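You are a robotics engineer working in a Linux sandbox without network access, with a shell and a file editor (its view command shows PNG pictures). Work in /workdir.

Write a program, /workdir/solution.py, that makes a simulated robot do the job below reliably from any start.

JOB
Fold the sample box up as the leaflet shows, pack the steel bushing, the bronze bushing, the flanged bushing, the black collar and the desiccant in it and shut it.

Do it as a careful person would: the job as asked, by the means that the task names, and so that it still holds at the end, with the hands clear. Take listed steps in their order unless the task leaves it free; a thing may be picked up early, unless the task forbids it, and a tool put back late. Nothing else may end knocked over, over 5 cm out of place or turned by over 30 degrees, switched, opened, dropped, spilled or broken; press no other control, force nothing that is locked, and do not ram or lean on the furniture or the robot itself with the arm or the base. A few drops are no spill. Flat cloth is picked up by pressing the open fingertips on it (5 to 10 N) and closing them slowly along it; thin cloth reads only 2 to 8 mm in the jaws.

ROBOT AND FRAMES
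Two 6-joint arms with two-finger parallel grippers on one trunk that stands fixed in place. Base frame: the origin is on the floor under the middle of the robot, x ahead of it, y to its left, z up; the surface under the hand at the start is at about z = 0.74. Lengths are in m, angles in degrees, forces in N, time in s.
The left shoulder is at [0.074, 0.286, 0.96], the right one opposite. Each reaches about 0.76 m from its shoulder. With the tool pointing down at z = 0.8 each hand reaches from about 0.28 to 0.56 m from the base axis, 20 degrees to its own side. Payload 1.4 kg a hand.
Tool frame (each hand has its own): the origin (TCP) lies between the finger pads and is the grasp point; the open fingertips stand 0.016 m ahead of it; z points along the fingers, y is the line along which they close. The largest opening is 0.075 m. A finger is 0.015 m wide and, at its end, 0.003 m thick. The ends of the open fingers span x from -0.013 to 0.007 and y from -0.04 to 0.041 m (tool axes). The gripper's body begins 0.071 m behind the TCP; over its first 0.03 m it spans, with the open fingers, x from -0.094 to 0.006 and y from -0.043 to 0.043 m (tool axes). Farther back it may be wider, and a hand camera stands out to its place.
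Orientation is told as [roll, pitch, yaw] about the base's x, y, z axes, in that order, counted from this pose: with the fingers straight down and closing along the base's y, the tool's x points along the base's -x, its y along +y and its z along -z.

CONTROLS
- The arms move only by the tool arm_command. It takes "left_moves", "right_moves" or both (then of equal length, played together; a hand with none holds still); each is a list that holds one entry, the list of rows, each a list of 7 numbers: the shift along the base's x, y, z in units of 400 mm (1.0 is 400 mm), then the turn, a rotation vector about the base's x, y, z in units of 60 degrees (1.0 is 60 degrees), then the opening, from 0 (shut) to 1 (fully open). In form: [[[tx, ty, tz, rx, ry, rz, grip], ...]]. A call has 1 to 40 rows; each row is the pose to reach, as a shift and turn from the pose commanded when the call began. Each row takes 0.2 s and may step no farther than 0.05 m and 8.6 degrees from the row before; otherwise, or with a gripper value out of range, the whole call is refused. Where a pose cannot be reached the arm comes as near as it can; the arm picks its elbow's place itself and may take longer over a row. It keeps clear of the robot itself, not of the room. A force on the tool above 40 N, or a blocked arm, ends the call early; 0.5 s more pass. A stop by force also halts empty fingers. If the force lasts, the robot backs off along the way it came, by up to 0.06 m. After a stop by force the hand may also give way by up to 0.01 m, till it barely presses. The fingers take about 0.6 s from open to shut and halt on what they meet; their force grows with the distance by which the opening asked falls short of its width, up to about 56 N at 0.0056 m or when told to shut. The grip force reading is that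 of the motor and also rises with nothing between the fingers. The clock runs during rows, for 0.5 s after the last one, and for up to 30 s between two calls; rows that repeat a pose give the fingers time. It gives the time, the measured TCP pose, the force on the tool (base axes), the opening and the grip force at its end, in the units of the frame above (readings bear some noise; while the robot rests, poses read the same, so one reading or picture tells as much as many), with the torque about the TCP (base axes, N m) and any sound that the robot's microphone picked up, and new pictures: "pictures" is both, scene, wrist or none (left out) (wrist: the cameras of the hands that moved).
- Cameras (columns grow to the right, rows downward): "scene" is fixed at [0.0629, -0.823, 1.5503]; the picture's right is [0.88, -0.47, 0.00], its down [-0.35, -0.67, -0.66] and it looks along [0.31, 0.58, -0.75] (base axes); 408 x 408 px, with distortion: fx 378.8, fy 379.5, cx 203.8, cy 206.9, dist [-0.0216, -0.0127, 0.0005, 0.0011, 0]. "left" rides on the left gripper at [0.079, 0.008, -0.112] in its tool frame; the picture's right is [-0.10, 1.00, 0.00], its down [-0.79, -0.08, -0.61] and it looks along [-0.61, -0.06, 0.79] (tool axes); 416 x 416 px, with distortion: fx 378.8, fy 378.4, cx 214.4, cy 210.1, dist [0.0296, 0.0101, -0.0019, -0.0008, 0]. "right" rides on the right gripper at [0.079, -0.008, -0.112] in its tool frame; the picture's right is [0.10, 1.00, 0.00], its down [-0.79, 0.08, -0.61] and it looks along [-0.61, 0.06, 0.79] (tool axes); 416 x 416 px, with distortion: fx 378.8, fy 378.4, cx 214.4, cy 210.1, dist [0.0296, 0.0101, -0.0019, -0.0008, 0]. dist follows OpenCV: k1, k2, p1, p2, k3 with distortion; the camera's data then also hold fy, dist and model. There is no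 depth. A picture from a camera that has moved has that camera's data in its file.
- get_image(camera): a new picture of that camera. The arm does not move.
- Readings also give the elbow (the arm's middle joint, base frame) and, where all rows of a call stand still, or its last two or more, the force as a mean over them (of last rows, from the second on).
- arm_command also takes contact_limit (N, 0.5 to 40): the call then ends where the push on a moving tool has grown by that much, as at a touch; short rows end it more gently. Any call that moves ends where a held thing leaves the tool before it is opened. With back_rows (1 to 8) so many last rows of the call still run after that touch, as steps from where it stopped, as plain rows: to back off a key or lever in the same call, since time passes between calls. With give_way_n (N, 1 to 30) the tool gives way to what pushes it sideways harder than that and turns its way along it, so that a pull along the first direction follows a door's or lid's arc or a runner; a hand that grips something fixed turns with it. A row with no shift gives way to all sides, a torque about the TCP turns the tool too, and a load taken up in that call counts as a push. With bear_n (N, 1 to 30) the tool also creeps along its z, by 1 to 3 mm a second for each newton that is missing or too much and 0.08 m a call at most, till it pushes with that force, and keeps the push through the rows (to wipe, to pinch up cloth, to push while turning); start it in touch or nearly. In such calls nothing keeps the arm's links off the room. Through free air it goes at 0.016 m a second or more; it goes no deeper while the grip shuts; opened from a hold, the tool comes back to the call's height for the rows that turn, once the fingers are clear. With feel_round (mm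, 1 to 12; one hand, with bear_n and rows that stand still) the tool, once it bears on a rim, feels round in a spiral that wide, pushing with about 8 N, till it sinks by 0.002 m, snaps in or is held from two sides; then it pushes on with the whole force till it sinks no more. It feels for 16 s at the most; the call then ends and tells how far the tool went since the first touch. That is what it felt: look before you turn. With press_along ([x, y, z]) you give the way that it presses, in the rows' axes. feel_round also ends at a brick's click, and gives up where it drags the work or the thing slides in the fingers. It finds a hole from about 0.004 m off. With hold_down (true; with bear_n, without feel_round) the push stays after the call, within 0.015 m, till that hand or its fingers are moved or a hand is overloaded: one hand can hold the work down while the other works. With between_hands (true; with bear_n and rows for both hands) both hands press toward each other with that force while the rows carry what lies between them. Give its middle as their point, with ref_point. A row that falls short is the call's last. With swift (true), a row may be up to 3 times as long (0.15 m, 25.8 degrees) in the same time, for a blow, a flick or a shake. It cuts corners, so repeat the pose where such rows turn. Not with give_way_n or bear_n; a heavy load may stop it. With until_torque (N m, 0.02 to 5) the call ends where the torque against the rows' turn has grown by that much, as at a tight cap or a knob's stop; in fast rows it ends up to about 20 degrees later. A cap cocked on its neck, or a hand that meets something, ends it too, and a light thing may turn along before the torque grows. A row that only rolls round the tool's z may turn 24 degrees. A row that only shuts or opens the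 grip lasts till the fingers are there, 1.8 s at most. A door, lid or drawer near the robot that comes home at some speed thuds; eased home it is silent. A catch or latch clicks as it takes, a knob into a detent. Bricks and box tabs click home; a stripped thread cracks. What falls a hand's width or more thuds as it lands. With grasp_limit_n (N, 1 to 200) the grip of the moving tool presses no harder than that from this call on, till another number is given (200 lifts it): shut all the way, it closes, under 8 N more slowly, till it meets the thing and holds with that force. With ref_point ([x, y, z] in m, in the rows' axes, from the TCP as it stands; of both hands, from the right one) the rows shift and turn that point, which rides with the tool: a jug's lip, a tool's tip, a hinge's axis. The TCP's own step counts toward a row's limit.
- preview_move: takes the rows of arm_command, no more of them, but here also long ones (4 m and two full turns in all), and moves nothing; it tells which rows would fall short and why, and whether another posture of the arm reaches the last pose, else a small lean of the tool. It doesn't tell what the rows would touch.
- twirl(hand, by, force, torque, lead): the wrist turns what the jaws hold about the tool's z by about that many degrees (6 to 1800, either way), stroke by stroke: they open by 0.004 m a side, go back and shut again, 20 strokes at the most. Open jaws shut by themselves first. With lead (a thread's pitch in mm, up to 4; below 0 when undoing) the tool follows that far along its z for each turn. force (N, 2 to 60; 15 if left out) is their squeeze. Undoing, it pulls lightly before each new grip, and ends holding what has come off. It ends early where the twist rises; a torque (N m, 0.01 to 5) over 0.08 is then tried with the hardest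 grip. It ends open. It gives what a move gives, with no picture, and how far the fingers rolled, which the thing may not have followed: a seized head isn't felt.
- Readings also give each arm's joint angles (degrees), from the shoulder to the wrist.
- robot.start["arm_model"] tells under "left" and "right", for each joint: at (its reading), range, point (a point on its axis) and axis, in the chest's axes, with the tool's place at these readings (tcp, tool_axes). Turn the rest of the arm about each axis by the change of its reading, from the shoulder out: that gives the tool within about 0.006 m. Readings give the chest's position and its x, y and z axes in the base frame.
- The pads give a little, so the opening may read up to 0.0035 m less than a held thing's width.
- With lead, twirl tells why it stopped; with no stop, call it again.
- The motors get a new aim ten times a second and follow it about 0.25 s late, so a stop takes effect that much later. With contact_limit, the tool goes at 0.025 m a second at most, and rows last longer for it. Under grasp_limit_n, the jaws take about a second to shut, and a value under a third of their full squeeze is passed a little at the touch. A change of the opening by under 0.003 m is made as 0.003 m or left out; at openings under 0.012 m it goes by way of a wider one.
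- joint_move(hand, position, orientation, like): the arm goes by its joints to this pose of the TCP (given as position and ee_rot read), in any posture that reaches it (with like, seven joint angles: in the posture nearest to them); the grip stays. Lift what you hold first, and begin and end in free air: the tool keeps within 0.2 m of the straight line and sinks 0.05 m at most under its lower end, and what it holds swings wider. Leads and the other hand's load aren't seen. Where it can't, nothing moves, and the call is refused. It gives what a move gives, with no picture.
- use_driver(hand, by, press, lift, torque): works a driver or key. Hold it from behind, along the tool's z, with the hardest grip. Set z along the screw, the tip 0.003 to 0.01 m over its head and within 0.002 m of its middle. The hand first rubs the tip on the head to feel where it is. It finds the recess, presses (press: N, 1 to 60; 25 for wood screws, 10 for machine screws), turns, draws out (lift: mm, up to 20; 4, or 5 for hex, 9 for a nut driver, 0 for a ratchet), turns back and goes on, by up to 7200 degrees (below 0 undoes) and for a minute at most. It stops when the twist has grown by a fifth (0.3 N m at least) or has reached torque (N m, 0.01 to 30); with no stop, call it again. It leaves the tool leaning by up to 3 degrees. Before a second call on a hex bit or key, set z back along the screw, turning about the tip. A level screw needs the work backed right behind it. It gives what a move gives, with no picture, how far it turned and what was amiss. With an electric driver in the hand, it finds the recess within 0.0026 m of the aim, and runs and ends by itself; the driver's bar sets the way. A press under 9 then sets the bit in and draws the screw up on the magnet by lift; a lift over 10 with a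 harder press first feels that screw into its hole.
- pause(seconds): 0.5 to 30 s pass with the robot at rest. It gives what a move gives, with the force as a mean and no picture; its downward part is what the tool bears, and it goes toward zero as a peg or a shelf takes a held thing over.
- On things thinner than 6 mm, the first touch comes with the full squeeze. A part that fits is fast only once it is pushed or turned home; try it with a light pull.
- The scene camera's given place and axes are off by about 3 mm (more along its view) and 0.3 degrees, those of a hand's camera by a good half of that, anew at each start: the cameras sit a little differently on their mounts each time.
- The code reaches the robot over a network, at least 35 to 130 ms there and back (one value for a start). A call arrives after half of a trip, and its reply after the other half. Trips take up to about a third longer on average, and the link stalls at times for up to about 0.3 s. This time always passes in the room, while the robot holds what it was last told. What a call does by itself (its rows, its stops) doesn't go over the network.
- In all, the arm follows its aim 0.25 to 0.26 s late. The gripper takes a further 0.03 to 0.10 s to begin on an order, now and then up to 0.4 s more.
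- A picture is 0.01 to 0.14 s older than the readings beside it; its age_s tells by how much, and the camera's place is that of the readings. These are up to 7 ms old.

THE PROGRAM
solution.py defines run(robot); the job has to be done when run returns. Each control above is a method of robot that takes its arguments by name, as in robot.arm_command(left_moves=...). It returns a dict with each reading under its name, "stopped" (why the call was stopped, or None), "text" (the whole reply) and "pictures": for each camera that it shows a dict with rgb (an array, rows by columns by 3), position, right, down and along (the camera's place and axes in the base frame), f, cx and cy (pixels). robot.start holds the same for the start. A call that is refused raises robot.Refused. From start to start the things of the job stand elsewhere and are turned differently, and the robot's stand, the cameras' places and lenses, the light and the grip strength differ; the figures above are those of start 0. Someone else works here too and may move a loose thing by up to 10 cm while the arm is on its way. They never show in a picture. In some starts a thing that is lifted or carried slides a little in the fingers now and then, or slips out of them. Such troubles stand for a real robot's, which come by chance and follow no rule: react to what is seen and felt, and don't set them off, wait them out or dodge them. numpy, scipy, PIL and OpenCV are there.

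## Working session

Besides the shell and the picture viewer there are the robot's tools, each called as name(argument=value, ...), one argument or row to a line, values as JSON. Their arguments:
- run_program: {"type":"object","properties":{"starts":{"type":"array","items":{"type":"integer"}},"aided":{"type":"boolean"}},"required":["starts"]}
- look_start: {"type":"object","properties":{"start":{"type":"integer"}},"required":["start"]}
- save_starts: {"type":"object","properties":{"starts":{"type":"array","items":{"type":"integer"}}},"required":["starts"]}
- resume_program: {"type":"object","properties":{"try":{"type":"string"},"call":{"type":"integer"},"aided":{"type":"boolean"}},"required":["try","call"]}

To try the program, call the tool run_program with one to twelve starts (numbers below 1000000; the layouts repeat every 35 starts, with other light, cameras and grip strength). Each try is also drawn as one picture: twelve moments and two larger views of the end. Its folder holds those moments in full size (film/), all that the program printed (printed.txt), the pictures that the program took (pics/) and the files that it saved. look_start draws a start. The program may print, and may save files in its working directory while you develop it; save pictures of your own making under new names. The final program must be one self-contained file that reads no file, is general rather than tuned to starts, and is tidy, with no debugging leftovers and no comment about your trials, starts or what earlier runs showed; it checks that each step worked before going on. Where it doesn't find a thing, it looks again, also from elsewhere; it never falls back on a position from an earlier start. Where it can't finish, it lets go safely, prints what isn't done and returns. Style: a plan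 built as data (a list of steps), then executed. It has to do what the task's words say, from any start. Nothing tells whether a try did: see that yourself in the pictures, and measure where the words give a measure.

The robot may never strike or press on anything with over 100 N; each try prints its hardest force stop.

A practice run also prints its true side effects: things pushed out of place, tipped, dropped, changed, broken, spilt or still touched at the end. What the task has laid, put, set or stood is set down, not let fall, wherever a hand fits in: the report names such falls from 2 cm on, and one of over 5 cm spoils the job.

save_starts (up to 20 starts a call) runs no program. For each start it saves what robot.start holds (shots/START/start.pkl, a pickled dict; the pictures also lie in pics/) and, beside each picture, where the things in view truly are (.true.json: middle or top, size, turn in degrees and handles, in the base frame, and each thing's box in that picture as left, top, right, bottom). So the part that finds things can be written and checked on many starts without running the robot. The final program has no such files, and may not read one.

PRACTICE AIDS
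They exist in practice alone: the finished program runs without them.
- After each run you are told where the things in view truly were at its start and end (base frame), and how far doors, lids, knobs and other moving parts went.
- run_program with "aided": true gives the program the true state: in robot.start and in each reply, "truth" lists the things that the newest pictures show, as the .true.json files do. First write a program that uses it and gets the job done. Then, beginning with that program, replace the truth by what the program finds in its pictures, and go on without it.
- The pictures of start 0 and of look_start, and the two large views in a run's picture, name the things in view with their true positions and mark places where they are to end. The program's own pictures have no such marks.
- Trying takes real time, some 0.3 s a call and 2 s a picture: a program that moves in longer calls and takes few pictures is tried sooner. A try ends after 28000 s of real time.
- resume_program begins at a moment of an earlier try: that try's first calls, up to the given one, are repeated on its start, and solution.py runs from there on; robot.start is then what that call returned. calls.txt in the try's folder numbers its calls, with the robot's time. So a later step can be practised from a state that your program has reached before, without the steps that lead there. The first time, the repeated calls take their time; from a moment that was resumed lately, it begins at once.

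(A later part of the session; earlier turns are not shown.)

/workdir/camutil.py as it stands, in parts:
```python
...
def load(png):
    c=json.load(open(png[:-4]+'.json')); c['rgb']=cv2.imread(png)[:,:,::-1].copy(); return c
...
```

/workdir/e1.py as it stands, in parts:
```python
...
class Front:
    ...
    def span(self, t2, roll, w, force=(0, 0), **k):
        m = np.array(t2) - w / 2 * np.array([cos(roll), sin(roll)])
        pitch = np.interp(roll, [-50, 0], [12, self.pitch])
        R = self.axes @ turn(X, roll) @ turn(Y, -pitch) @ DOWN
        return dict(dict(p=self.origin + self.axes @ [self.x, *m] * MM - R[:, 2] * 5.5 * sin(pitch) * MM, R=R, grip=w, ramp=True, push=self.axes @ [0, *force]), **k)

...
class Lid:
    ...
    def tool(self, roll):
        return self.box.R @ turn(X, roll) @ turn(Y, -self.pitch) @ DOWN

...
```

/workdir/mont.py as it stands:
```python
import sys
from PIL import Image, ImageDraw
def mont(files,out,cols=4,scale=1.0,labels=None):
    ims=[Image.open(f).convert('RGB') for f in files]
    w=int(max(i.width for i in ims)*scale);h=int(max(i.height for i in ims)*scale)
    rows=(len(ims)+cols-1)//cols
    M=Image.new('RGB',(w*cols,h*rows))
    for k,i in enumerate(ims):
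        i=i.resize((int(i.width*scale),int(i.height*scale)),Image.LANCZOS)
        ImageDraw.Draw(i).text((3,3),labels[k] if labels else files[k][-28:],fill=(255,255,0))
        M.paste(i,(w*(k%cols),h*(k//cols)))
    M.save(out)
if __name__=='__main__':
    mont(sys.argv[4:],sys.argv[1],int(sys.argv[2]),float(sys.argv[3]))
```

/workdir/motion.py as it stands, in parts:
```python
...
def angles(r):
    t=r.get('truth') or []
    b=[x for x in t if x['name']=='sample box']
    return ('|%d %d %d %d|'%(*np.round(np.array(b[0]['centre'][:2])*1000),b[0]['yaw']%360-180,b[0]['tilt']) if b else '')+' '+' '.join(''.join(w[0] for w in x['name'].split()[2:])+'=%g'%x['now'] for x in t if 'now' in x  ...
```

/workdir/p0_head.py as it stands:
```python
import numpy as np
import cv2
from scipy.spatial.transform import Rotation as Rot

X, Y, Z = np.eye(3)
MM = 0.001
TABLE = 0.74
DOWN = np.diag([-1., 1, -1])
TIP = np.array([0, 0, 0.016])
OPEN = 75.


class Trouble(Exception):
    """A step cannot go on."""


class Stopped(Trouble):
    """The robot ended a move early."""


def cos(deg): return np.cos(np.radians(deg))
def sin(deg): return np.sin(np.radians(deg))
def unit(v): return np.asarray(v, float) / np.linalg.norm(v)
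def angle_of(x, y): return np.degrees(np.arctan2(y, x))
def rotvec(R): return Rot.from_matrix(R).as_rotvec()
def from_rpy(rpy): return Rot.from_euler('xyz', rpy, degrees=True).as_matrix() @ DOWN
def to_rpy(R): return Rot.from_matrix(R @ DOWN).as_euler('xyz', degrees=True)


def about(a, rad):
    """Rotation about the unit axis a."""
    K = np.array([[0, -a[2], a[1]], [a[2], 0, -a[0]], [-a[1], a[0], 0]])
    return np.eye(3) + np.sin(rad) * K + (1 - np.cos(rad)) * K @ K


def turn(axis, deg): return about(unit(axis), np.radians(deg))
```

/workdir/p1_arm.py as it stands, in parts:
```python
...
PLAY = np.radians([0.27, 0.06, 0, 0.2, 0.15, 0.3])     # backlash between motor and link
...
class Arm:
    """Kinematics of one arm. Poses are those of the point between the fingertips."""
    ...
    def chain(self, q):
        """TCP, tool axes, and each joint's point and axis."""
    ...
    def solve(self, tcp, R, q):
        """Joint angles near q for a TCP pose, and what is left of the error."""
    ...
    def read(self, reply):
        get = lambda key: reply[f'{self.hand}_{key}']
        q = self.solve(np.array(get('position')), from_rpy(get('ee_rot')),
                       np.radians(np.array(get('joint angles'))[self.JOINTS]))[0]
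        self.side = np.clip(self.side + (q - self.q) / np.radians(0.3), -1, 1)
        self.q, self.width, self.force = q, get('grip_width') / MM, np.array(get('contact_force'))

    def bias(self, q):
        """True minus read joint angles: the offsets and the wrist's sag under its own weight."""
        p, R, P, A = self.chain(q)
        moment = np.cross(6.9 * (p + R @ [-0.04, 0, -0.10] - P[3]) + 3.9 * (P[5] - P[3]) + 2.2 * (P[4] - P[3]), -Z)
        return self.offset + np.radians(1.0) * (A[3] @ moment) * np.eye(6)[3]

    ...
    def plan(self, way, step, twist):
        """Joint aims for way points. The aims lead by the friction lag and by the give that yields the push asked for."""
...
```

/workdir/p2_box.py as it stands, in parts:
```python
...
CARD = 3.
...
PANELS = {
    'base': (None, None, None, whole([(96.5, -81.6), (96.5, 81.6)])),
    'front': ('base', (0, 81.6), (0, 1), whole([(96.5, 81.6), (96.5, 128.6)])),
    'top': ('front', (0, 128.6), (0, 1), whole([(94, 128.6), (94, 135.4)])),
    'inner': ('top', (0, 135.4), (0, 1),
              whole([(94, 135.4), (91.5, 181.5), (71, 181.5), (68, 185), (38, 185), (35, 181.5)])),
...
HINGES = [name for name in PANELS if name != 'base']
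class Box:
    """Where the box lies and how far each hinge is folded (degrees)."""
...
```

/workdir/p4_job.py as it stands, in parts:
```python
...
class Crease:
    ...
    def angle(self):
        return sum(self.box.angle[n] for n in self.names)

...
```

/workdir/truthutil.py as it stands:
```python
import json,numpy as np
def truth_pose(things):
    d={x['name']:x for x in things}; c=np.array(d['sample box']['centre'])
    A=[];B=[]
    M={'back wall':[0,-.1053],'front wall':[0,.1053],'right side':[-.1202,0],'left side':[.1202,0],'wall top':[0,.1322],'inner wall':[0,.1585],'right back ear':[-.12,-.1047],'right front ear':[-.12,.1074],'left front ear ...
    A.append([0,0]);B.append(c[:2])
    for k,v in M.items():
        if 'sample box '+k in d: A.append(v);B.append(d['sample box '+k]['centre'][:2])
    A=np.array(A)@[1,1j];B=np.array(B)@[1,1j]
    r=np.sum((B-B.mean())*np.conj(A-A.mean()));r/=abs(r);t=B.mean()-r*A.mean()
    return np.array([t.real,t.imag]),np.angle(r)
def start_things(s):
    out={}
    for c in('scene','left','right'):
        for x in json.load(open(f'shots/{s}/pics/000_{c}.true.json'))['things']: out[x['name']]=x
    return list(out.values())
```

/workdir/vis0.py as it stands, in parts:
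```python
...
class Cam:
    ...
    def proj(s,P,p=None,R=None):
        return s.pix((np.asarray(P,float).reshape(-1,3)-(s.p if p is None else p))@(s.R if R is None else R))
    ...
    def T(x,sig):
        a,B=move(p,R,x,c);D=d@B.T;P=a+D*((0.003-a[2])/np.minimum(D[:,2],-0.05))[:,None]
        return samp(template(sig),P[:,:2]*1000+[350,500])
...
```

resume_program(
  try="078_start18",
  call=711,
  aided=true,
)

```text
start 18: the program ran to its end; ended at 1461 s after 10 calls; force stops 0; side effects: none; picture: runs/079_start18/film.png
truly, at the start (base frame, m): sample box middle [0.44, -0.05, 0.741], turned 172.0 degrees; steel bushing middle [0.452, 0.182, 0.75], turned -140.0 degrees; sample box inside top [0.439, -0.052, 0.743], turned 172.0 degrees; bronze bushing middle [0.378, 0.263, 0.75], turned -98.0 degrees; flanged bushing middle [0.555, 0.176, 0.75], turned 108.0 degrees; black collar middle [0.534, 0.37, 0.748], turned 83.0 degrees; desiccant middle [0.618, 0.286, 0.75], turned -32.0 degrees; sample box right side middle [0.321, -0.034, 0.741], turned to 0.0 degrees (shut 90.0, open 0.0); sample box right front ear middle [0.336, 0.073, 0.741], turned to -0.0 degrees (shut 90.0, open 0.0); sample box right back ear middle [0.306, -0.137, 0.741], turned to 0.0 degrees (shut 90.0, open 0.0); sample box inner wall middle [0.461, 0.107, 0.741], turned to 0.0 degrees (shut 90.0, open 0.0); sample box front wall middle [0.454, 0.054, 0.741], turned to -0.0 degrees (shut 90.0, open 0.0); sample box wall top middle [0.458, 0.081, 0.741], turned to -0.0 degrees (shut 90.0, open 0.0); sample box back wall middle [0.425, -0.154, 0.741], turned to -0.0 degrees (shut 90.0, open 0.0); sample box right lid wing middle [0.302, -0.241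, 0.741], turned to 0.0 degrees (shut 90.0, open 0.0); sample box lid middle [0.411, -0.253, 0.741], turned to 0.0 degrees (shut 90.0, open 0.0)
truly, at the end (base frame, m): sample box middle [0.392, -0.166, 0.741], turned -178.0 degrees; sample box inside top [0.392, -0.168, 0.743], turned -178.0 degrees; sample box wall top middle [0.389, -0.088, 0.789], turned to 80.8 degrees (shut 90.0, open 0.0); sample box lid middle [0.392, -0.171, 0.785], turned to 92.0 degrees (shut 90.0, open 0.0); sample box front wall middle [0.389, -0.084, 0.765], turned to 89.5 degrees (shut 90.0, open 0.0); sample box inner wall middle [0.39, -0.092, 0.766], turned to 98.2 degrees (shut 90.0, open 0.0); sample box lid flap middle [0.39, -0.095, 0.763], turned to 88.4 degrees (shut 90.0, open 0.0); sample box right lid wing middle [0.299, -0.172, 0.767], turned to 87.7 degrees (shut 90.0, open 0.0); sample box right side middle [0.295, -0.169, 0.765], turned to 89.4 degrees (shut 90.0, open 0.0); sample box back wall middle [0.395, -0.248, 0.765], turned to 90.5 degrees (shut 90.0, open 0.0); sample box left lid wing middle [0.485, -0.165, 0.767], turned to 87.7 degrees (shut 90.0, open 0.0); sample box left side middle [0.489, -0.163, 0.765], turned to 89.4 degrees (shut 90.0, open 0.0); leaflet middle [0.764, 0.003, 0.873], turned -103.0 degrees
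truly, parts that move: sample box right side turns from 90 (shut) to 0 (open) degrees: 0 at the start, 0 to 89.4 on the way, 89.4 at the end; sample box right front ear turns from 90 (shut) to 0 (open) degrees: -0 at the start, -0 to 90 on the way, 89.9 at the end; sample box right back ear turns from 90 (shut) to 0 (open) degrees: 0 at the start, 0 to 0 on the way, 0 at the end; sample box inner wall turns from 90 (shut) to 0 (open) degrees: 0 at the start, 0 to 98.2 on the way, 98.2 at the end; sample box front wall turns from 90 (shut) to 0 (open) degrees: -0 at the start, -0 to 90.5 on the way, 89.5 at the end; sample box wall top turns from 90 (shut) to 0 (open) degrees: -0 at the start, -0 to 81.4 on the way, 80.8 at the end; sample box back wall turns from 90 (shut) to 0 (open) degrees: -0 at the start, -0 to 90.6 on the way, 90.5 at the end; sample box right lid wing turns from 90 (shut) to 0 (open) degrees: 0 at the start, 0 to 87.7 on the way, 87.7 at the end
re [-28   2  56] [ 0  0 -1] |392 -167 2.1 0| bk=90 lid=86 fl=94 nw=87 fw=83 nbe=84 fbe=84 fr=90
left [-28   2  56] [ 0  0 -1] |392 -167 2.1 0| bk=90 lid=86 fl=94 nw=88 fw=83 nbe=84 fbe=84 fr=90
F3 [-24  14  48] [-5 -3  4] |392 -166 2.1 0| bk=90 lid=91 fl=89 nw=88 fw=83 nbe=84 fbe=84 fr=90
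F6 [-24  14  46] [-3 -2  6] |392 -166 2.1 0| bk=90 lid=92 fl=88 nw=88 fw=83 nbe=84 fbe=84 fr=90
F10 [-24  13  46] [-2 -2  9] |392 -166 2.1 0| bk=90 lid=92 fl=88 nw=88 fw=83 nbe=84 fbe=84 fr=90
off [-14  20 118] [-1  0 -2] |392 -166 1.9 0| bk=90 lid=92 fl=88 nw=88 fw=88 nbe=84 fbe=84 fr=90
end [-17  20 122] [ 0  1 -1] |392 -166 1.9 0| bk=90 lid=92 fl=88 nw=88 fw=88 nbe=84 fbe=84 fr=90
```

```bash
cd /workdir && mkdir -p old && cp e_lid.py old/e_lid_079.py
cat an3.py | cut -c1-260; cat v/cal.txt | cut -c1-200; python3 - <<'E'
import pickle
L=pickle.load(open('/workdir/runs/008_start18/log.pkl','rb')); print(type(L),len(L)); e=L[3] if isinstance(L,list) else None
print(type(e), [k for k in e] if isinstance(e,dict) else [type(x) for x in e])
s=pickle.load(open('/workdir/shots/3/start.pkl','rb')); print([k for k in s]); print({k:(v if k!='rgb' else v.shape) for k,v in s['pictures']['left'].items()})
E
```

```text
import pickle,numpy as np,sys
from kin import *; from lib0 import *; from vis0 import *
from scipy.optimize import least_squares
np.set_printoptions(precision=2)
data=pickle.load(open('v/cal.pkl','rb'))
def grav(K,q):
    p,R,P,A=K.fk(q,True)
    com=[(1,(P[1]+P[2])/2,1.3),(2,(P[2]+P[3])/2,1.0),(3,(P[3]+P[4])/2,0.45),(4,P[5],0.4),(5,p+R@[-0.04,0,-0.10],0.7)]
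    return np.array([sum(A[j]@np.cross(c-P[j],[0,0,-9.81*m]) for l,c,m in com if l>=j) for j in range(6)])
def fit(key,mode,verbose=True):
    s,h=key;K=Kin(data[s],h);V=[];prev=None
    for d in data[key]:
        q,_=K.ik(d['tp'],d['tR'],np.radians(np.array(d['r'][h+'_joint angles'])[K.IDX]));d['q']=q;d['g']=grav(K,q)
        d['dir']=np.zeros(6) if prev is None else np.sign(q-prev);prev=q
        c=Cam.__new__(Cam);c.p,c.R,c.K,c.D=d['cam'];d['c']=c
        good=np.abs(d['info']['res'])<1.0
        if good.sum()>40 and d['info']['rms']<0.6: d['good']=good;V.append(d)
    def campose(x,d):
        dq=x[:6].copy()
        if 'g' in mode: dq+=x[12:18]*d['g']
        if 'b' in mode: dq+=x[18:24]*np.tanh(d['g']/0.1)
        if 'd' in mode: dq+=x[24:30]*d['dir']
        p,R=K.fk(d['q']+np.radians(dq));c=d['c']
        mp=d['tR'].T@(c.p-d['tp'])+x[6:9]/1000;mR=Rot.from_rotvec(np.radians(x[9:12])).as_matrix()@d['tR'].T@c.R
        if 's' in mode: p=p+x[30:33]/1000
        return p+R@mp,R@mR
    sig=np.r_[[3]*6,[2]*3,[3 if 'm' in mode else .3]*3,[1]*6,[2]*6,[1]*6,[10]*3]
    def res(x):
        out=[]
        for d in V:
            p,R=campose(x,d);i=d['info'];g=d['good']
            out.append(np.sum((d['c'].proj(d['o']+EP[i['idx'][g]]@d['B'].T,p,R)-i['uv'][g])*i['nrm'][g],1)[::3])
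        return np.concatenate(out+[3*x/sig])
    r=least_squares(res,np.zeros(33),loss='soft_l1',f_scale=2);x=r.x
    e=np.abs(r.fun[:-33])
    if verbose: print(key,mode,len(V),'med %.2f p90 %.2f'%(np.median(e),np.percentile(e,90)),'off',x[:6],'mount',x[6:12],*(['g',x[12:18]] if 'g' in mode else []),*(['b',x[18:24]] if 'b' in mode else []),*(['d',x[24:30]] if 'd' in mode else []),*(['s',x[30:33]]
    return x,V,campose
if __name__=='__main__':
  for key in [(12,'right'),(12,'left'),(18,'right')]:
    for mode in ('','g','gb','gbd','gbsm'): fit(key,mode)
(12, 'left') : [-0.85, 1.38, -1.34, 1.77, -0.36, -0.48] , # [ 0.9  4.9 -4.4  0.6  0.2 -0. ] 1.51
(12, 'right') : [0.73, 0.64, -0.98, 1.36, 3.39, 0.41] , # [-3.1  4.   3.3  0.3 -0.1 -0. ] 2.16
(18, 'left') : [0.1, 0.59, -1.28, 1.05, 0.35, 1.37] , # [ 4.6  0.1  1.8  0.1 -1.6 -0. ] 2.09
(18, 'right') : [-1.06, 0.85, -1.47, 2.03, -0.98, 2.88] , # [ 0.5 -0.9 -0.1 -0.5  0.1  0. ] 1.32
(13, 'left') : [-0.15, 0.98, -1.25, 0.85, -0.46, -5.51] , # [ 0.1  2.  -1.5  0.3 -0.2 -0. ] 1.45
(13, 'right') : [1.12, 0.62, -1.5, 1.87, 3.44, -2.77] , # [-1.5  1.3  4.3  0.  -0.  -0.1] 1.3
<class 'list'> 60
<class 'tuple'> [<class 'str'>, <class 'list'>, <class 'dict'>]
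['stopped', 'text', 'time_s', 'left_position', 'left_ee_rot', 'left_contact_force', 'left_wrist_torque', 'left_grip_width', 'left_grasp_force', 'left_joint angles', 'left_elbow', 'right_position', 'right_ee_rot', 'right_contact_force', 'right_wrist_torque', 'right_grip_width', 'right_grasp_force', 'right_joint angles', 'right_elbow', 'chest position', 'chest axes', 'pictures', 'arm_model']
{'position': array([0.1925, 0.4539, 1.1159]), 'right': array([8.640e-02, 9.963e-01, 8.000e-04]), 'down': array([ 0.7937, -0.0694,  0.6044]), 'along': array([ 0.6021, -0.0516, -0.7967]), 'f': 378.8, 'cx': 214.4, 'cy': 210.1, 'fy': 378.4, 'dist': array([ 0.0296,  0.0101, -0.0019, -0.0008,  0.    ]), 'model': 'radial', 'age_s': 0.023, 'rgb': (416, 416, 3)}
```

```bash
cd /workdir && python3 - <<'E'
import pickle
L=pickle.load(open('/workdir/runs/008_start18/log.pkl','rb')); e=L[3]
print(e[0],e[1],[k for k in e[2] if not k.startswith('left') and not k.startswith('right')], e[2].get('pictures') and list(e[2]['pictures']))
print([ (x[0][0], len(x[2].get('pictures') or [])) for x in L[:60:5]], L[0][:2])
E
python3 mont.py v/m.png 6 0.52 $(for s in 1 3 5 8 11 14 17 19 22 25 28 33; do echo shots/$s/pics/000_scene.png; done) $(for s in 3 8 17 22 25 33; do echo shots/$s/pics/000_left.png; done)
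```

```text
right [array([ 0.33592723, -0.19216869,  0.84252549]), array([[ 0.27422767, -0.9614013 ,  0.02251073],
       [-0.9347232 , -0.26097003,  0.24122019],
       [-0.22603478, -0.08719056, -0.9702093 ]]), 1] ['stopped', 'text', 'time_s', 'chest position', 'chest axes', 'truth', 'pictures'] ['right']Traceback (most recent call last):
  File "<stdin>", line 4, in <module>
KeyError: 0
```

View /workdir/v/m.png

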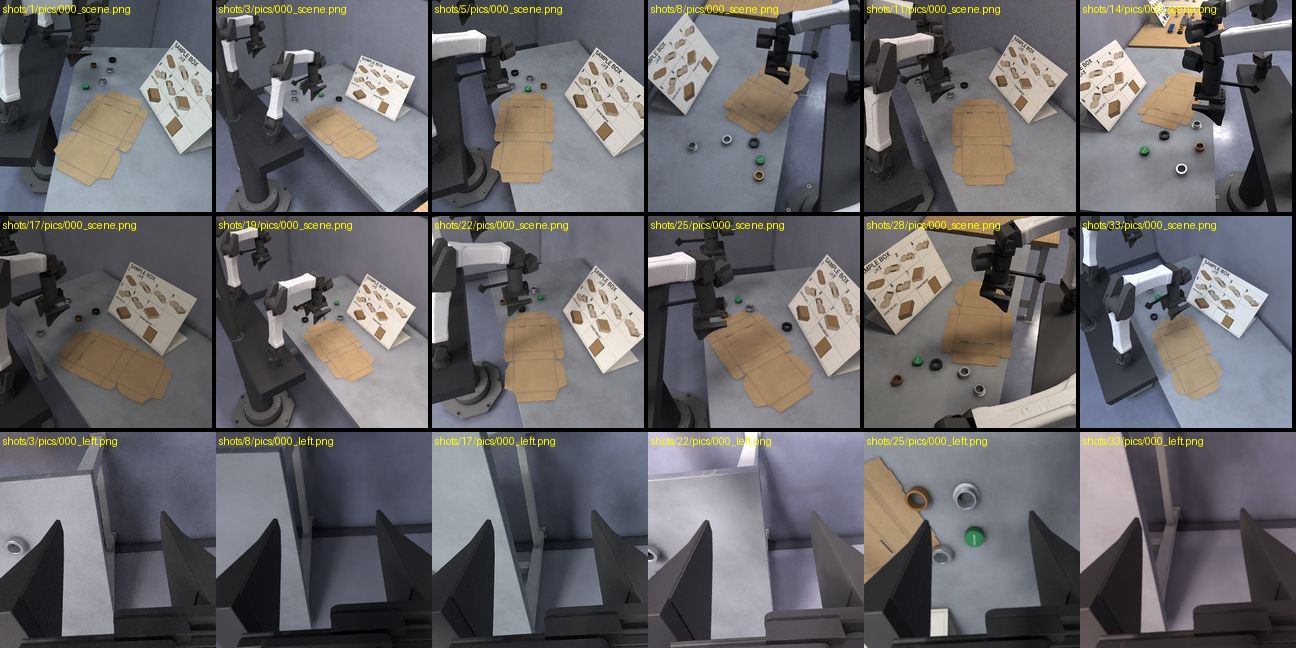

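```bash
cd /workdir && cat > t9.py <<'E'
import pickle,numpy as np,cv2
exec(open('p0_head.py').read())
from vis0 import Cam
M={(12,'left'):[0.9,4.9,-4.4,.6,.2,0],(12,'right'):[-3.1,4,3.3,.3,-.1,0],(18,'left'):[4.6,.1,1.8,.1,-1.6,0],(18,'right'):[.5,-.9,-.1,-.5,.1,0],(13,'left'):[.1,2,-1.5,.3,-.2,0],(13,'right'):[-1.5,1.3,4.3,0,0,-.1]}
rows=[]
for s in (12,18,13):
    L=pickle.load(open(f'runs/008_start{s}/log.pkl','rb')); row=[]
    for h in ('left','right'):
        rs=[e[2] for e in L if e[0]==h and e[2].get('pictures')]
        im=np.mean([r['pictures'][h]['rgb'] for r in rs],0).astype(np.uint8); r=rs[2]; c=Cam(r['pictures'][h])
        tp,tR,w=np.array(r[h+'_position']),from_rpy(r[h+'_ee_rot']),r[h+'_grip_width']
        m=np.array(M[s,h]); p2=c.p+tR@m[:3]/1000; R2=tR@Rot.from_rotvec(np.radians(m[3:])).as_matrix()@tR.T@c.R
        for sg in (-1,1):
            P=tp+np.array([[0.006,sg*w/2,0.016],[-0.005,sg*w/2,0.016],[0.006,sg*w/2,0.0]])@tR.T
            u=c.proj(P); u2=c.proj(P,p2,R2); o=np.round(u[0]).astype(int)-[20,20]
            t=cv2.resize(im[o[1]:o[1]+56,o[0]:o[0]+40],None,fx=5,fy=5,interpolation=cv2.INTER_CUBIC); t=np.clip(t*1.6,0,255).astype(np.uint8)
            for a,col in((u,(255,0,0)),(u2,(0,255,0))):
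                for x in a: cv2.circle(t,tuple(np.round((x-o+.5)*5).astype(int)),3,col,-1)
            row.append(t)
    rows.append(np.hstack(row))
cv2.imwrite('v/m.png',cv2.resize(np.vstack(rows)[:,:,::-1],None,fx=.8,fy=.8))
E
python3 t9.py
```

```text
Traceback (most recent call last):
  File "/workdir/t9.py", line 9, in <module>
    rs=[e[2] for e in L if e[0]==h and e[2].get('pictures')]
                           ~^^^
KeyError: 0
```

View /workdir/v/m.png

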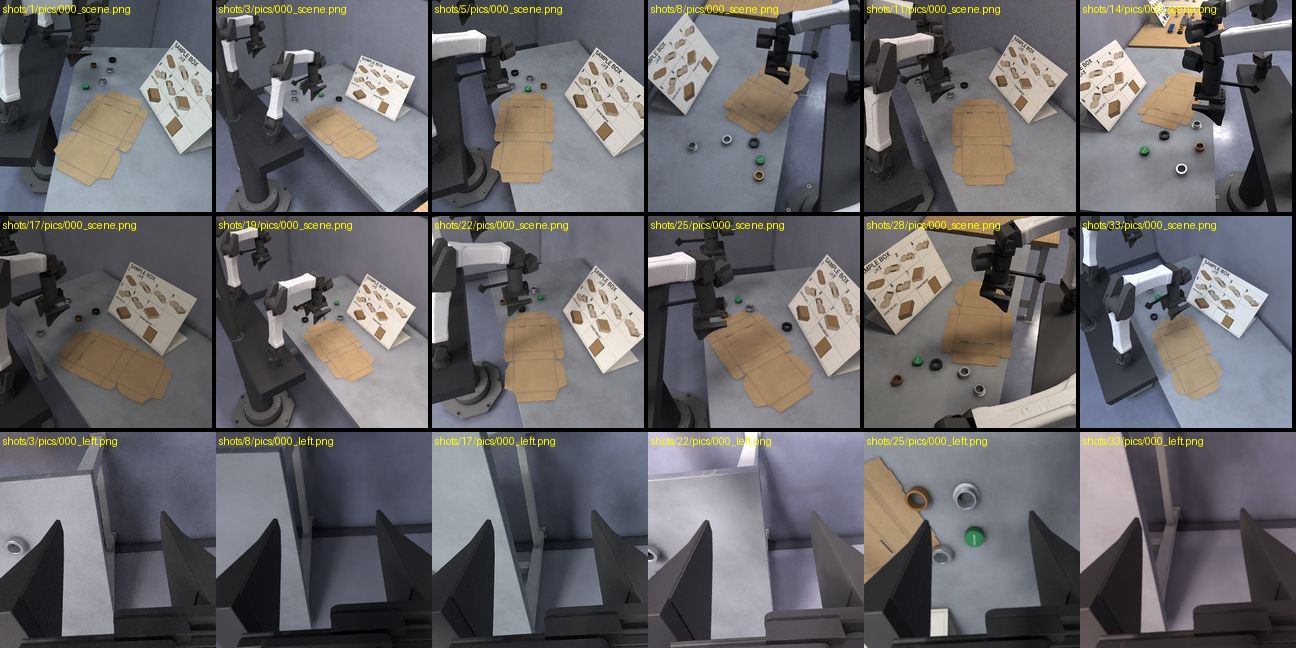

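```bash
cd /workdir && sed -i 's/for e in L if e\[0\]==h/for e in L if isinstance(e,tuple) and e[0]==h/' t9.py && python3 t9.py && echo ok
```

```text
ok
```

View /workdir/v/m.png

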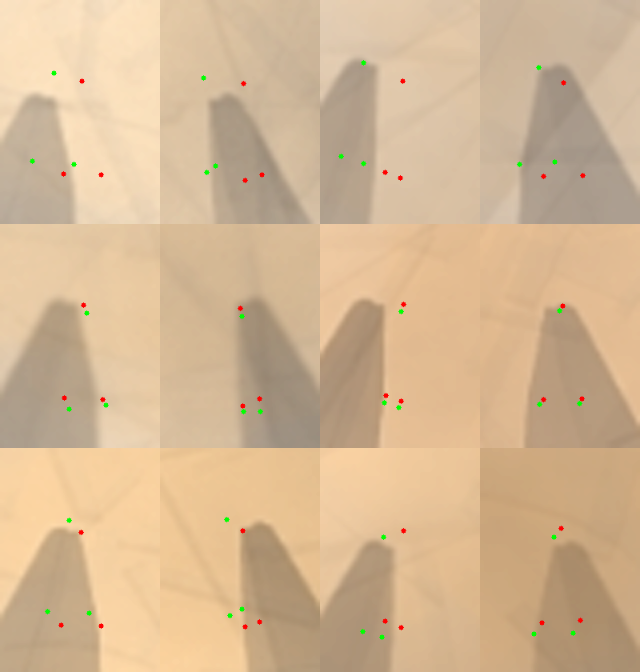

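```bash
cd /workdir && cat > p3_see.py <<'E'

# ---------------------------------------------------------------- seeing

FINGER = [(0, -6, 2.5), (22, -22, 6), (56, -47, 20), (82, -94, 25)]    # mm: height over the tip, back edge, thickness


def lookup(image, uv):
    """The picture's values at pixel positions."""
    flat = uv.reshape(len(uv), -1, 2).astype(np.float32)
    values = cv2.remap(image, flat[..., 0], flat[..., 1], cv2.INTER_LINEAR, borderMode=cv2.BORDER_REPLICATE)
    return values.reshape(uv.shape[:-1] + image.shape[2:])


def fill(image, uv, value=1):
    cv2.fillConvexPoly(image, cv2.convexHull(np.round(np.clip(uv, -5000, 5000) * 8).astype(np.int32)), value, shift=3)


class View:
    """A picture, with what it takes to work out where its camera truly stood."""

    def __init__(self, name, picture, arm=None):
        self.name, self.arm, self.jitter = name, arm, np.zeros(6)
        self.rgb = picture['rgb'].astype(np.float32)
        self.K = np.array([[picture['f'], 0, picture['cx']], [0, picture.get('fy', picture['f']), picture['cy']], [0, 0, 1]])
        self.lens = np.array(picture.get('dist', np.zeros(5)), float)
        self.p = np.array(picture['position'], float)
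        self.R = Rot.from_matrix(np.array([picture['right'], picture['down'], picture['along']], float).T).as_matrix()
        smooth = cv2.GaussianBlur(self.rgb, (0, 0), 0.7)
        self.red = smooth[..., 0] - smooth[..., 2]
        self.warmth = self.red / (smooth.mean(2) + 15)
        self.free = np.ones(self.red.shape, np.uint8)
        self.tcp, self.tool = self.p, self.R
        if arm:
            self.q, self.side, self.width = arm.q.copy(), arm.side.copy(), arm.width
            self.tcp, self.tool = arm.chain(arm.q)[:2]
            self.hide_hand()
        self.mount = self.tool.T @ (self.p - self.tcp), self.tool.T @ self.R

    def hide_hand(self):
        pieces = [[(x, y, -h) for x in (-94, 7) for y in (-60, 60) for h in (80, 106)]]
        for s in (-1, 1):
            for pair in zip(FINGER, FINGER[1:]):
                pieces.append([(x, s * (self.width / 2 + y), -h) for h, back, thick in pair for x in (back, 7) for y in (0, thick)])
        for piece in pieces:
            fill(self.free, self.project(self.on_hand(piece)), 0)
        self.free = cv2.erode(self.free, np.ones((25, 25), np.uint8))

    def on_hand(self, points):
        return self.tcp + (np.array(points) * MM + TIP) @ self.tool.T

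    def place(self, error):
        """Puts the camera where the known errors have it; gives its motion (shift, turn) for each joint and mount error."""
        twists = np.zeros((6, 6))
        if self.arm:
            q = self.q + self.arm.bias(self.q) - PLAY * self.side + self.jitter
            self.tcp, self.tool, points, axes = self.arm.chain(q)
            twists = np.hstack([np.cross(points, axes), axes])
        self.p = self.tcp + self.tool @ (self.mount[0] + error[:3])
        self.R = self.tool @ Rot.from_rotvec(error[3:]).as_matrix() @ self.mount[1]
        axes = self.tool.T
        return np.vstack([twists, np.hstack([axes, 0 * axes]), np.hstack([np.cross(self.p, axes), axes])])

    def project(self, points):
        Q = (points - self.p) @ self.R
        x, y = np.moveaxis(Q[..., :2] / np.maximum(Q[..., 2:], 0.01), -1, 0)
        k1, k2, p1, p2 = self.lens[:4]
        r = np.minimum(x * x + y * y, 1.5)
        k = 1 + k1 * r + k2 * r * r
        bent = np.stack([x * k + 2 * p1 * x * y + p2 * (r + 2 * x * x), y * k + p1 * (r + 2 * y * y) + 2 * p2 * x * y], -1)
        return bent * self.K.diagonal()[:2] + self.K[:2, 2]

    def shows(self, uv):
        inside = (uv > 2).all(-1) & (uv < np.array(self.red.shape[::-1]) - 3).all(-1)
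        return inside & (lookup(self.free, uv) > 0)

    def wrench(self, points, normals):
        """How far (pixels) points move along picture directions, for each shift and turn of them."""
        uv = self.project(points)
        g = np.stack([np.sum((self.project(points + 1e-4 * e) - uv) * normals, -1) for e in np.eye(3)], -1) / 1e-4
        return np.hstack([g, np.cross(points, g)])

    def shape(self, frames):
        """The pixels that the box covers."""
        mask = np.zeros(self.red.shape, np.uint8)
        for name, (R, t) in frames.items():
            fill(mask, self.project(SLABS[name] @ R.T + t))
        return mask

    def card(self, mask=None):
        """From -1 (not card) to 1 (card) for each pixel; mask tells roughly where the card is."""
        inside = np.zeros_like(self.free) if mask is None else mask & self.free
        plain = np.median(self.warmth[(self.free > inside) & (self.warmth < 0.25)].tolist() or [0])
        brown = np.median(self.warmth[inside > 0]) if inside.sum() > 500 else 0
        return np.clip((self.warmth - plain) / max(brown - plain, 0.35) * 4 - 2, -1, 1) * self.free

    def edges(self, frames, reach):
        """Finds the box's outline up to reach pixels from where it should be: panel, wrench and shift of each point."""
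        names, faces, along = EDGES
        R, t = (np.array([frames[name][k] for name in PANELS])[names] for k in (0, 1))
        faces = np.einsum('nij,nkj->nki', R, faces) + t[:, None]
        uv = self.project(faces)
        tangent = self.project(faces[:, 0] + np.einsum('nij,nj->ni', R, along) * MM) - uv[:, 0]
        length = np.linalg.norm(tangent, axis=1, keepdims=True)
        normal = tangent[:, ::-1] * [1, -1] / (length + 1e-9)
        mask = self.shape(frames)
        covered = lambda d: lookup(mask, uv.mean(1) + d * normal) > 0
        normal *= np.where(covered(4), -1, 1)[:, None]
        outer = np.argmax(np.einsum('nkj,nj->nk', uv, normal), 1)
        points = faces[np.arange(len(faces)), outer] * 0.6 + faces.mean(1) * 0.4
        use = (length[:, 0] > 0.25) & covered(-2) & ~covered(4) & ~covered(4 + reach / 3)
        uv = self.project(points)
        use &= self.shows(uv + 3 * normal) & self.shows(uv - 3 * normal)
        if use.sum() < 5:
            return names[:0], np.zeros((0, 6)), np.zeros(0)
        points, uv, normal, step = points[use], uv[use], normal[use], max(0.5, reach / 12)
        s = np.arange(-reach - 3 * step, reach + 3.1 * step, step)
        line = uv[:, None] + normal[:, None] * s[:, None]
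        image = self.red if reach < 6 else cv2.GaussianBlur(self.warmth, (0, 0), step)
        values, card = lookup(image, line), lookup(self.card(mask), line)
        drop, s = values[:, 1:-3] - values[:, 3:-1], s[2:-2]
        drop *= self.shows(line[:, 4:]) & self.shows(line[:, :-4])
        k = np.clip(np.argmax(drop * np.exp(-0.5 * (s / reach) ** 2), 1), 1, len(s) - 2)
        row = np.arange(len(k))
        a, b, c = drop[row, k - 1], drop[row, k], drop[row, k + 1]
        shift = s[k] + step * np.clip(0.5 * (a - c) / np.minimum(a - 2 * b + c, -1e-9), -1, 1)
        ends = [uv + normal * (shift + d)[:, None] for d in (-2 - step, 2 + step)]
        inner, beyond = (lookup(self.card(mask), end) for end in ends)
        good = (b > 0) & (inner - beyond > 0.8)
        return names[use][good], self.wrench(points[good], normal[good]), shift[good]


def edge_points(spacing=4):
    """Points along all panels' outlines: panel number, the point on both faces, and the outline's direction."""
    names, faces, along = [], [], []
    for number, (_, _, _, outline) in enumerate(PANELS.values()):
        for a, b in zip(np.array(outline), np.roll(outline, -1, 0)):
            length = np.linalg.norm(b - a)
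            for s in np.arange(3, length - 2, spacing):
                names.append(number)
                faces.append([[*(a + (b - a) * s / length), z] for z in (0, CARD)])
                along.append([*(b - a) / length, 0])
    return np.array(names), np.array(faces) * MM, np.array(along)


EDGES = edge_points()
SLABS = {name: MM * np.array([(x, y, z) for x, y in panel[3] if y < 182 for z in (0, CARD)]) for name, panel in PANELS.items()}


class Sight:
    """One running estimate of the joints' offsets, the cameras' mounts, and the box's pose and hinge angles."""
    FIRST = {'left': 0, 'right': 12, 'scene': 24, 'box': 36, 'hinges': 39}
    USUAL = np.radians([0, 0.8, -1.3, 1.5, 0, 0])
    JITTER = np.radians([0.08, 0.08, 0.08, 0.15, 0.15, 0.2])

    def __init__(self, arms, box):
        self.arms, self.box = arms, box
        hand = np.r_[np.radians([1, 0.6, 0.6, 1.5, 3, 3]), [0.0025] * 3, np.radians([0.25] * 3)]
        scene = np.r_[[1e-6] * 6, [0.005] * 3, np.radians([0.35] * 3)]
        self.cov = np.diag(np.r_[hand, hand, scene, [1e-4] * 3, np.radians([0.2] * len(HINGES))] ** 2)
        self.errors = np.zeros(36)
        self.errors[:6] = self.errors[12:18] = self.USUAL
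        self.set(self.get())

    def get(self):
        box = self.box
        return np.r_[self.errors, box.origin[:2], np.radians([box.yaw] + [box.angle[name] for name in HINGES])]

    def set(self, x):
        self.errors = x[:36].copy()
        for name, arm in self.arms.items():
            arm.offset = x[self.FIRST[name]:][:6].copy()
        self.box.origin, self.box.yaw = np.array([*x[36:38], TABLE]), np.degrees(x[38])
        self.box.angle = dict(zip(HINGES, np.degrees(x[39:])))

    def place(self, view):
        first = self.FIRST[view.name]
        return view.place(self.errors[first + 6:first + 12])

    def loosen(self, shift, spin, hinges=None):
        """The box may have moved so far (mm, degrees), and the named hinges by so many degrees."""
        spread = [shift * MM] * 2 + np.radians([spin] + [(hinges or {}).get(name, 0.1) for name in HINGES]).tolist()
        self.cov[36:, 36:] += np.diag(np.square(spread))

    def spread(self, name):
        k = 39 + HINGES.index(name)
        return np.degrees(np.sqrt(self.cov[k, k]))

    def box_twists(self, frames):
        """For each panel, its motion with the box's pose and with each hinge."""
        twists = {'base': np.zeros((3 + len(HINGES), 6))}
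        twists['base'][:3] = [[*X, 0, 0, 0], [*Y, 0, 0, 0], [*np.cross(self.box.origin, Z), *Z]]
        for k, name in enumerate(HINGES):
            parent, hinge, way, _ = PANELS[name]
            R, t = frames[parent]
            axis, point = R @ np.cross([*way, 0], Z), R @ np.array([*hinge, CARD / 2]) * MM + t
            twists[name] = twists[parent].copy()
            twists[name][3 + k] = [*np.cross(point, axis), *axis]
        return np.array([twists[name] for name in PANELS])

    def fit(self, views, reaches=(36, 24, 14, 8, 5, 3, 3)):
        """Fits the box's outline to the pictures, from coarse to fine; gives the covariance that results."""
        prior, n = self.get(), len(self.cov)
        weight = np.diag(np.r_[np.zeros(n), np.tile(self.JITTER ** -2, len(views))])
        weight[:n, :n] = np.linalg.inv(self.cov)
        x = np.zeros(len(weight))
        for reach in reaches:
            frames = self.box.frames()
            twists, rows, shifts = self.box_twists(frames), [], []
            for k, view in enumerate(views):
                view.jitter = x[n + 6 * k:][:6]
                camera, first = self.place(view), self.FIRST[view.name]
                panels, wrench, shift = view.edges(frames, reach)
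                J = np.zeros((len(shift), len(x)))
                J[:, first:first + 12] = -wrench @ camera.T
                J[:, n + 6 * k:n + 6 * k + 6] = J[:, first:first + 6]
                J[:, 36:n] = np.einsum('nkj,nj->nk', twists[panels], wrench)
                rows.append(J)
                shifts.append(shift)
            J, shift, step = np.vstack(rows), np.concatenate(shifts), np.zeros(len(x))
            for scale in reach * np.array([1, 0.5, 0.3, 0.25]):
                w = 1 / (1 + ((shift - J @ step) / scale) ** 2) / (2 + reach / 3) ** 2
                total = (J.T * w) @ J + weight
                step = np.linalg.solve(total, (J.T * w) @ shift - weight @ x)
            x = x + step
            self.set(prior + x[:n])
        for k, view in enumerate(views):
            view.jitter = x[n + 6 * k:][:6]
            self.place(view)
        return np.linalg.inv(total)[:n, :n]

    def misfit(self, views, **angles):
        """The pixels in which the box's shape and the pictures disagree, as a share of those it covers."""
        frames, wrong, covered = self.box.frames(**angles), 0, 1
        for view in views:
            shape = view.shape(frames)
            wrong += np.sum(np.maximum(view.evidence * (1 - 2. * shape), 0))
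            covered += view.covered
        return wrong / covered

    def weigh(self, views):
        """Prepares the pictures for misfit, from where the box is taken to be."""
        frames = self.box.frames()
        for view in views:
            shape = view.shape(frames)
            view.evidence = view.card(shape) * cv2.dilate(shape, np.ones((101, 101), np.uint8))
            view.covered = np.sum(shape & view.free)

    def update(self, views, ranges=None):
        """Takes in new pictures. For the hinges in ranges, all angles in between are tried. Gives the misfit."""
        prior, cov = self.get(), self.fit(views)
        self.weigh(views)
        misfit = self.misfit(views)
        for name, (low, high) in (ranges or {}).items():
            key = name.replace(' ', '_')
            other = min(np.arange(low, high + 1, 3), key=lambda a: self.misfit(views, **{key: a}))
            if abs(other - self.box.angle[name]) > 5:
                before = self.get()
                prior[39 + HINGES.index(name)] = np.radians(other)
                self.set(prior)
                again = self.fit(views)
                if self.misfit(views) < misfit - 0.002:
                    cov, misfit = again, self.misfit(views)
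                else:
                    self.set(before)
        self.cov = cov
        return misfit

    def find_fingertips(self, views):
        """The fingertips in the mean of a hand's pictures tell how its camera sits."""
        view, first = views[0], self.FIRST[views[0].name] + 6
        grey = np.mean([v.rgb.mean(2) for v in views], 0)
        for s in (-1, 1):
            camera = self.place(view)[6:]
            points = view.on_hand([(3.5, s * view.width / 2, 0), (6, s * (view.width / 2 + 1), 0)])
            uv = view.project(points)
            u0, v0 = np.round(uv[1]).astype(int) - 18
            patch = grey[v0:v0 + 44, u0:u0 + 37]
            dark = patch < (np.percentile(patch, 5) + np.median(patch[:6])) / 2
            top = np.argmax(np.cumprod(dark[::-1].sum(1) > 1)[::-1])
            if 2 < top < 34:
                columns = np.flatnonzero(dark[top + 6])
                found = [u0 + (columns[0] - 0.5 if s > 0 else columns[-1] + 0.5), v0 + top - 0.5]
                H = np.zeros((2, len(self.cov)))
                H[:, first:first + 6] = -view.wrench(points, np.eye(2)) @ camera.T
                gain = self.cov @ H.T @ np.linalg.inv(H @ self.cov @ H.T + np.eye(2))
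                self.set(self.get() + gain @ (found - uv.diagonal()))
                self.cov -= gain @ H @ self.cov

    def find_blank(self, views):
        """Puts the box where the flat blank's shape best matches the pictures; gives the match, 1 at best."""
        cell, box, best = 0.006, self.box, (0,)
        grid = np.stack([*np.meshgrid(np.arange(-0.2, 1.2, cell), np.arange(-1, 0.8, cell), indexing='ij')], -1)
        seen = np.zeros(grid.shape[:2], np.float32)
        for view in views:
            self.place(view)
            uv = view.project(np.dstack([grid, np.full(seen.shape, TABLE)]))
            seen += lookup(view.card().astype(np.float32), uv) * view.shows(uv)
        for yaw in range(-180, 180, 4):
            shape = np.zeros((121, 121), np.uint8)
            for slab in SLABS.values():
                fill(shape, (slab @ turn(Z, yaw).T)[:, 1::-1] / cell + 60)
            pattern = 2. * shape - cv2.dilate(shape, np.ones((9, 9), np.uint8))
            score = cv2.filter2D(np.clip(seen, -1, 1), -1, pattern, borderType=cv2.BORDER_CONSTANT) / np.abs(pattern).sum()
            best = max(best, (score.max(), yaw, *grid.reshape(-1, 2)[score.argmax()]))
        if best[0] > 0:
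            box.yaw, box.origin = best[1], np.array([*best[2:], TABLE])
        return best[0]
E
cat > t10.py <<'E'
import pickle,time
for f in ('p0_head.py','p1_arm.py','p2_box.py','p3_see.py'): exec(open(f).read())
from truthutil import *
np.set_printoptions(precision=2,suppress=True,linewidth=200)
out=[]
for s in range(35):
    st=pickle.load(open(f'shots/{s}/start.pkl','rb')); arms={h:Arm(st,h) for h in('left','right')}; box=Box(); S=Sight(arms,box)
    v=[View('scene',st['pictures']['scene'])]; t=time.time(); m=S.find_blank(v); S.loosen(15,5); mis=S.update(v)
    p,y=truth_pose(start_things(s)); out.append([s,m,mis,*(box.origin[:2]-p)*1000,(box.yaw-np.degrees(y)+180)%360-180,time.time()-t])
out=np.array(out); print(out.min(0),out.max(0),out.std(0)); print(out[np.argsort(out[:,1])[:4]])
for s in (12,18,13):
    L=pickle.load(open(f'runs/008_start{s}/log.pkl','rb')); st=pickle.load(open(f'shots/{s}/start.pkl','rb'))
    arms={h:Arm(st,h) for h in('left','right')}; box=Box(); S=Sight(arms,box)
    v=[View('scene',st['pictures']['scene'])]; S.find_blank(v); S.loosen(15,5); S.update(v); V={'left':[],'right':[]}
    for e in L:
        if isinstance(e,tuple):
            for a in arms.values(): a.read(e[2])
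            if e[2].get('pictures') and arms[e[0]].width>70: V[e[0]].append(View(e[0],e[2]['pictures'][e[0]],arms[e[0]]))
    for h in ('right','left'):
        t=time.time(); S.find_fingertips(V[h]); k=S.FIRST[h]; m0=S.errors[k+6:k+9]*1000; mis=S.update(V[h]); p,y=truth_pose(start_things(s))
        print(s,h,len(V[h]),'mis%.3f'%mis,np.degrees(arms[h].offset),m0,S.errors[k+6:k+9]*1000,np.degrees(S.errors[k+9:k+12]),'box',(box.origin[:2]-p)*1000,'%.1f'%(box.yaw-np.degrees(y)),'%.1fs'%(time.time()-t))
E
python3 t10.py
```

```text
[ 0.    0.39  0.03 -7.57 -6.99 -0.34  0.61] [34.    0.96  0.39  7.02  8.63  0.49  0.68] [10.1   0.1   0.06  3.54  3.5   0.19  0.01]
[[ 9.    0.39  0.39  6.3  -2.74  0.12  0.62]
 [ 8.    0.79  0.1  -3.94 -4.7  -0.16  0.64]
 [28.    0.79  0.12  0.05  0.14  0.26  0.63]
 [27.    0.81  0.13  7.02 -2.87  0.3   0.63]]Traceback (most recent call last):
  File "/workdir/t10.py", line 17, in <module>
    for a in arms.values(): a.read(e[2])
                            ~~~~~~^^^^^^
  File "<string>", line 58, in read
  File "<string>", line 57, in <lambda>
KeyError: 'left_position'
```

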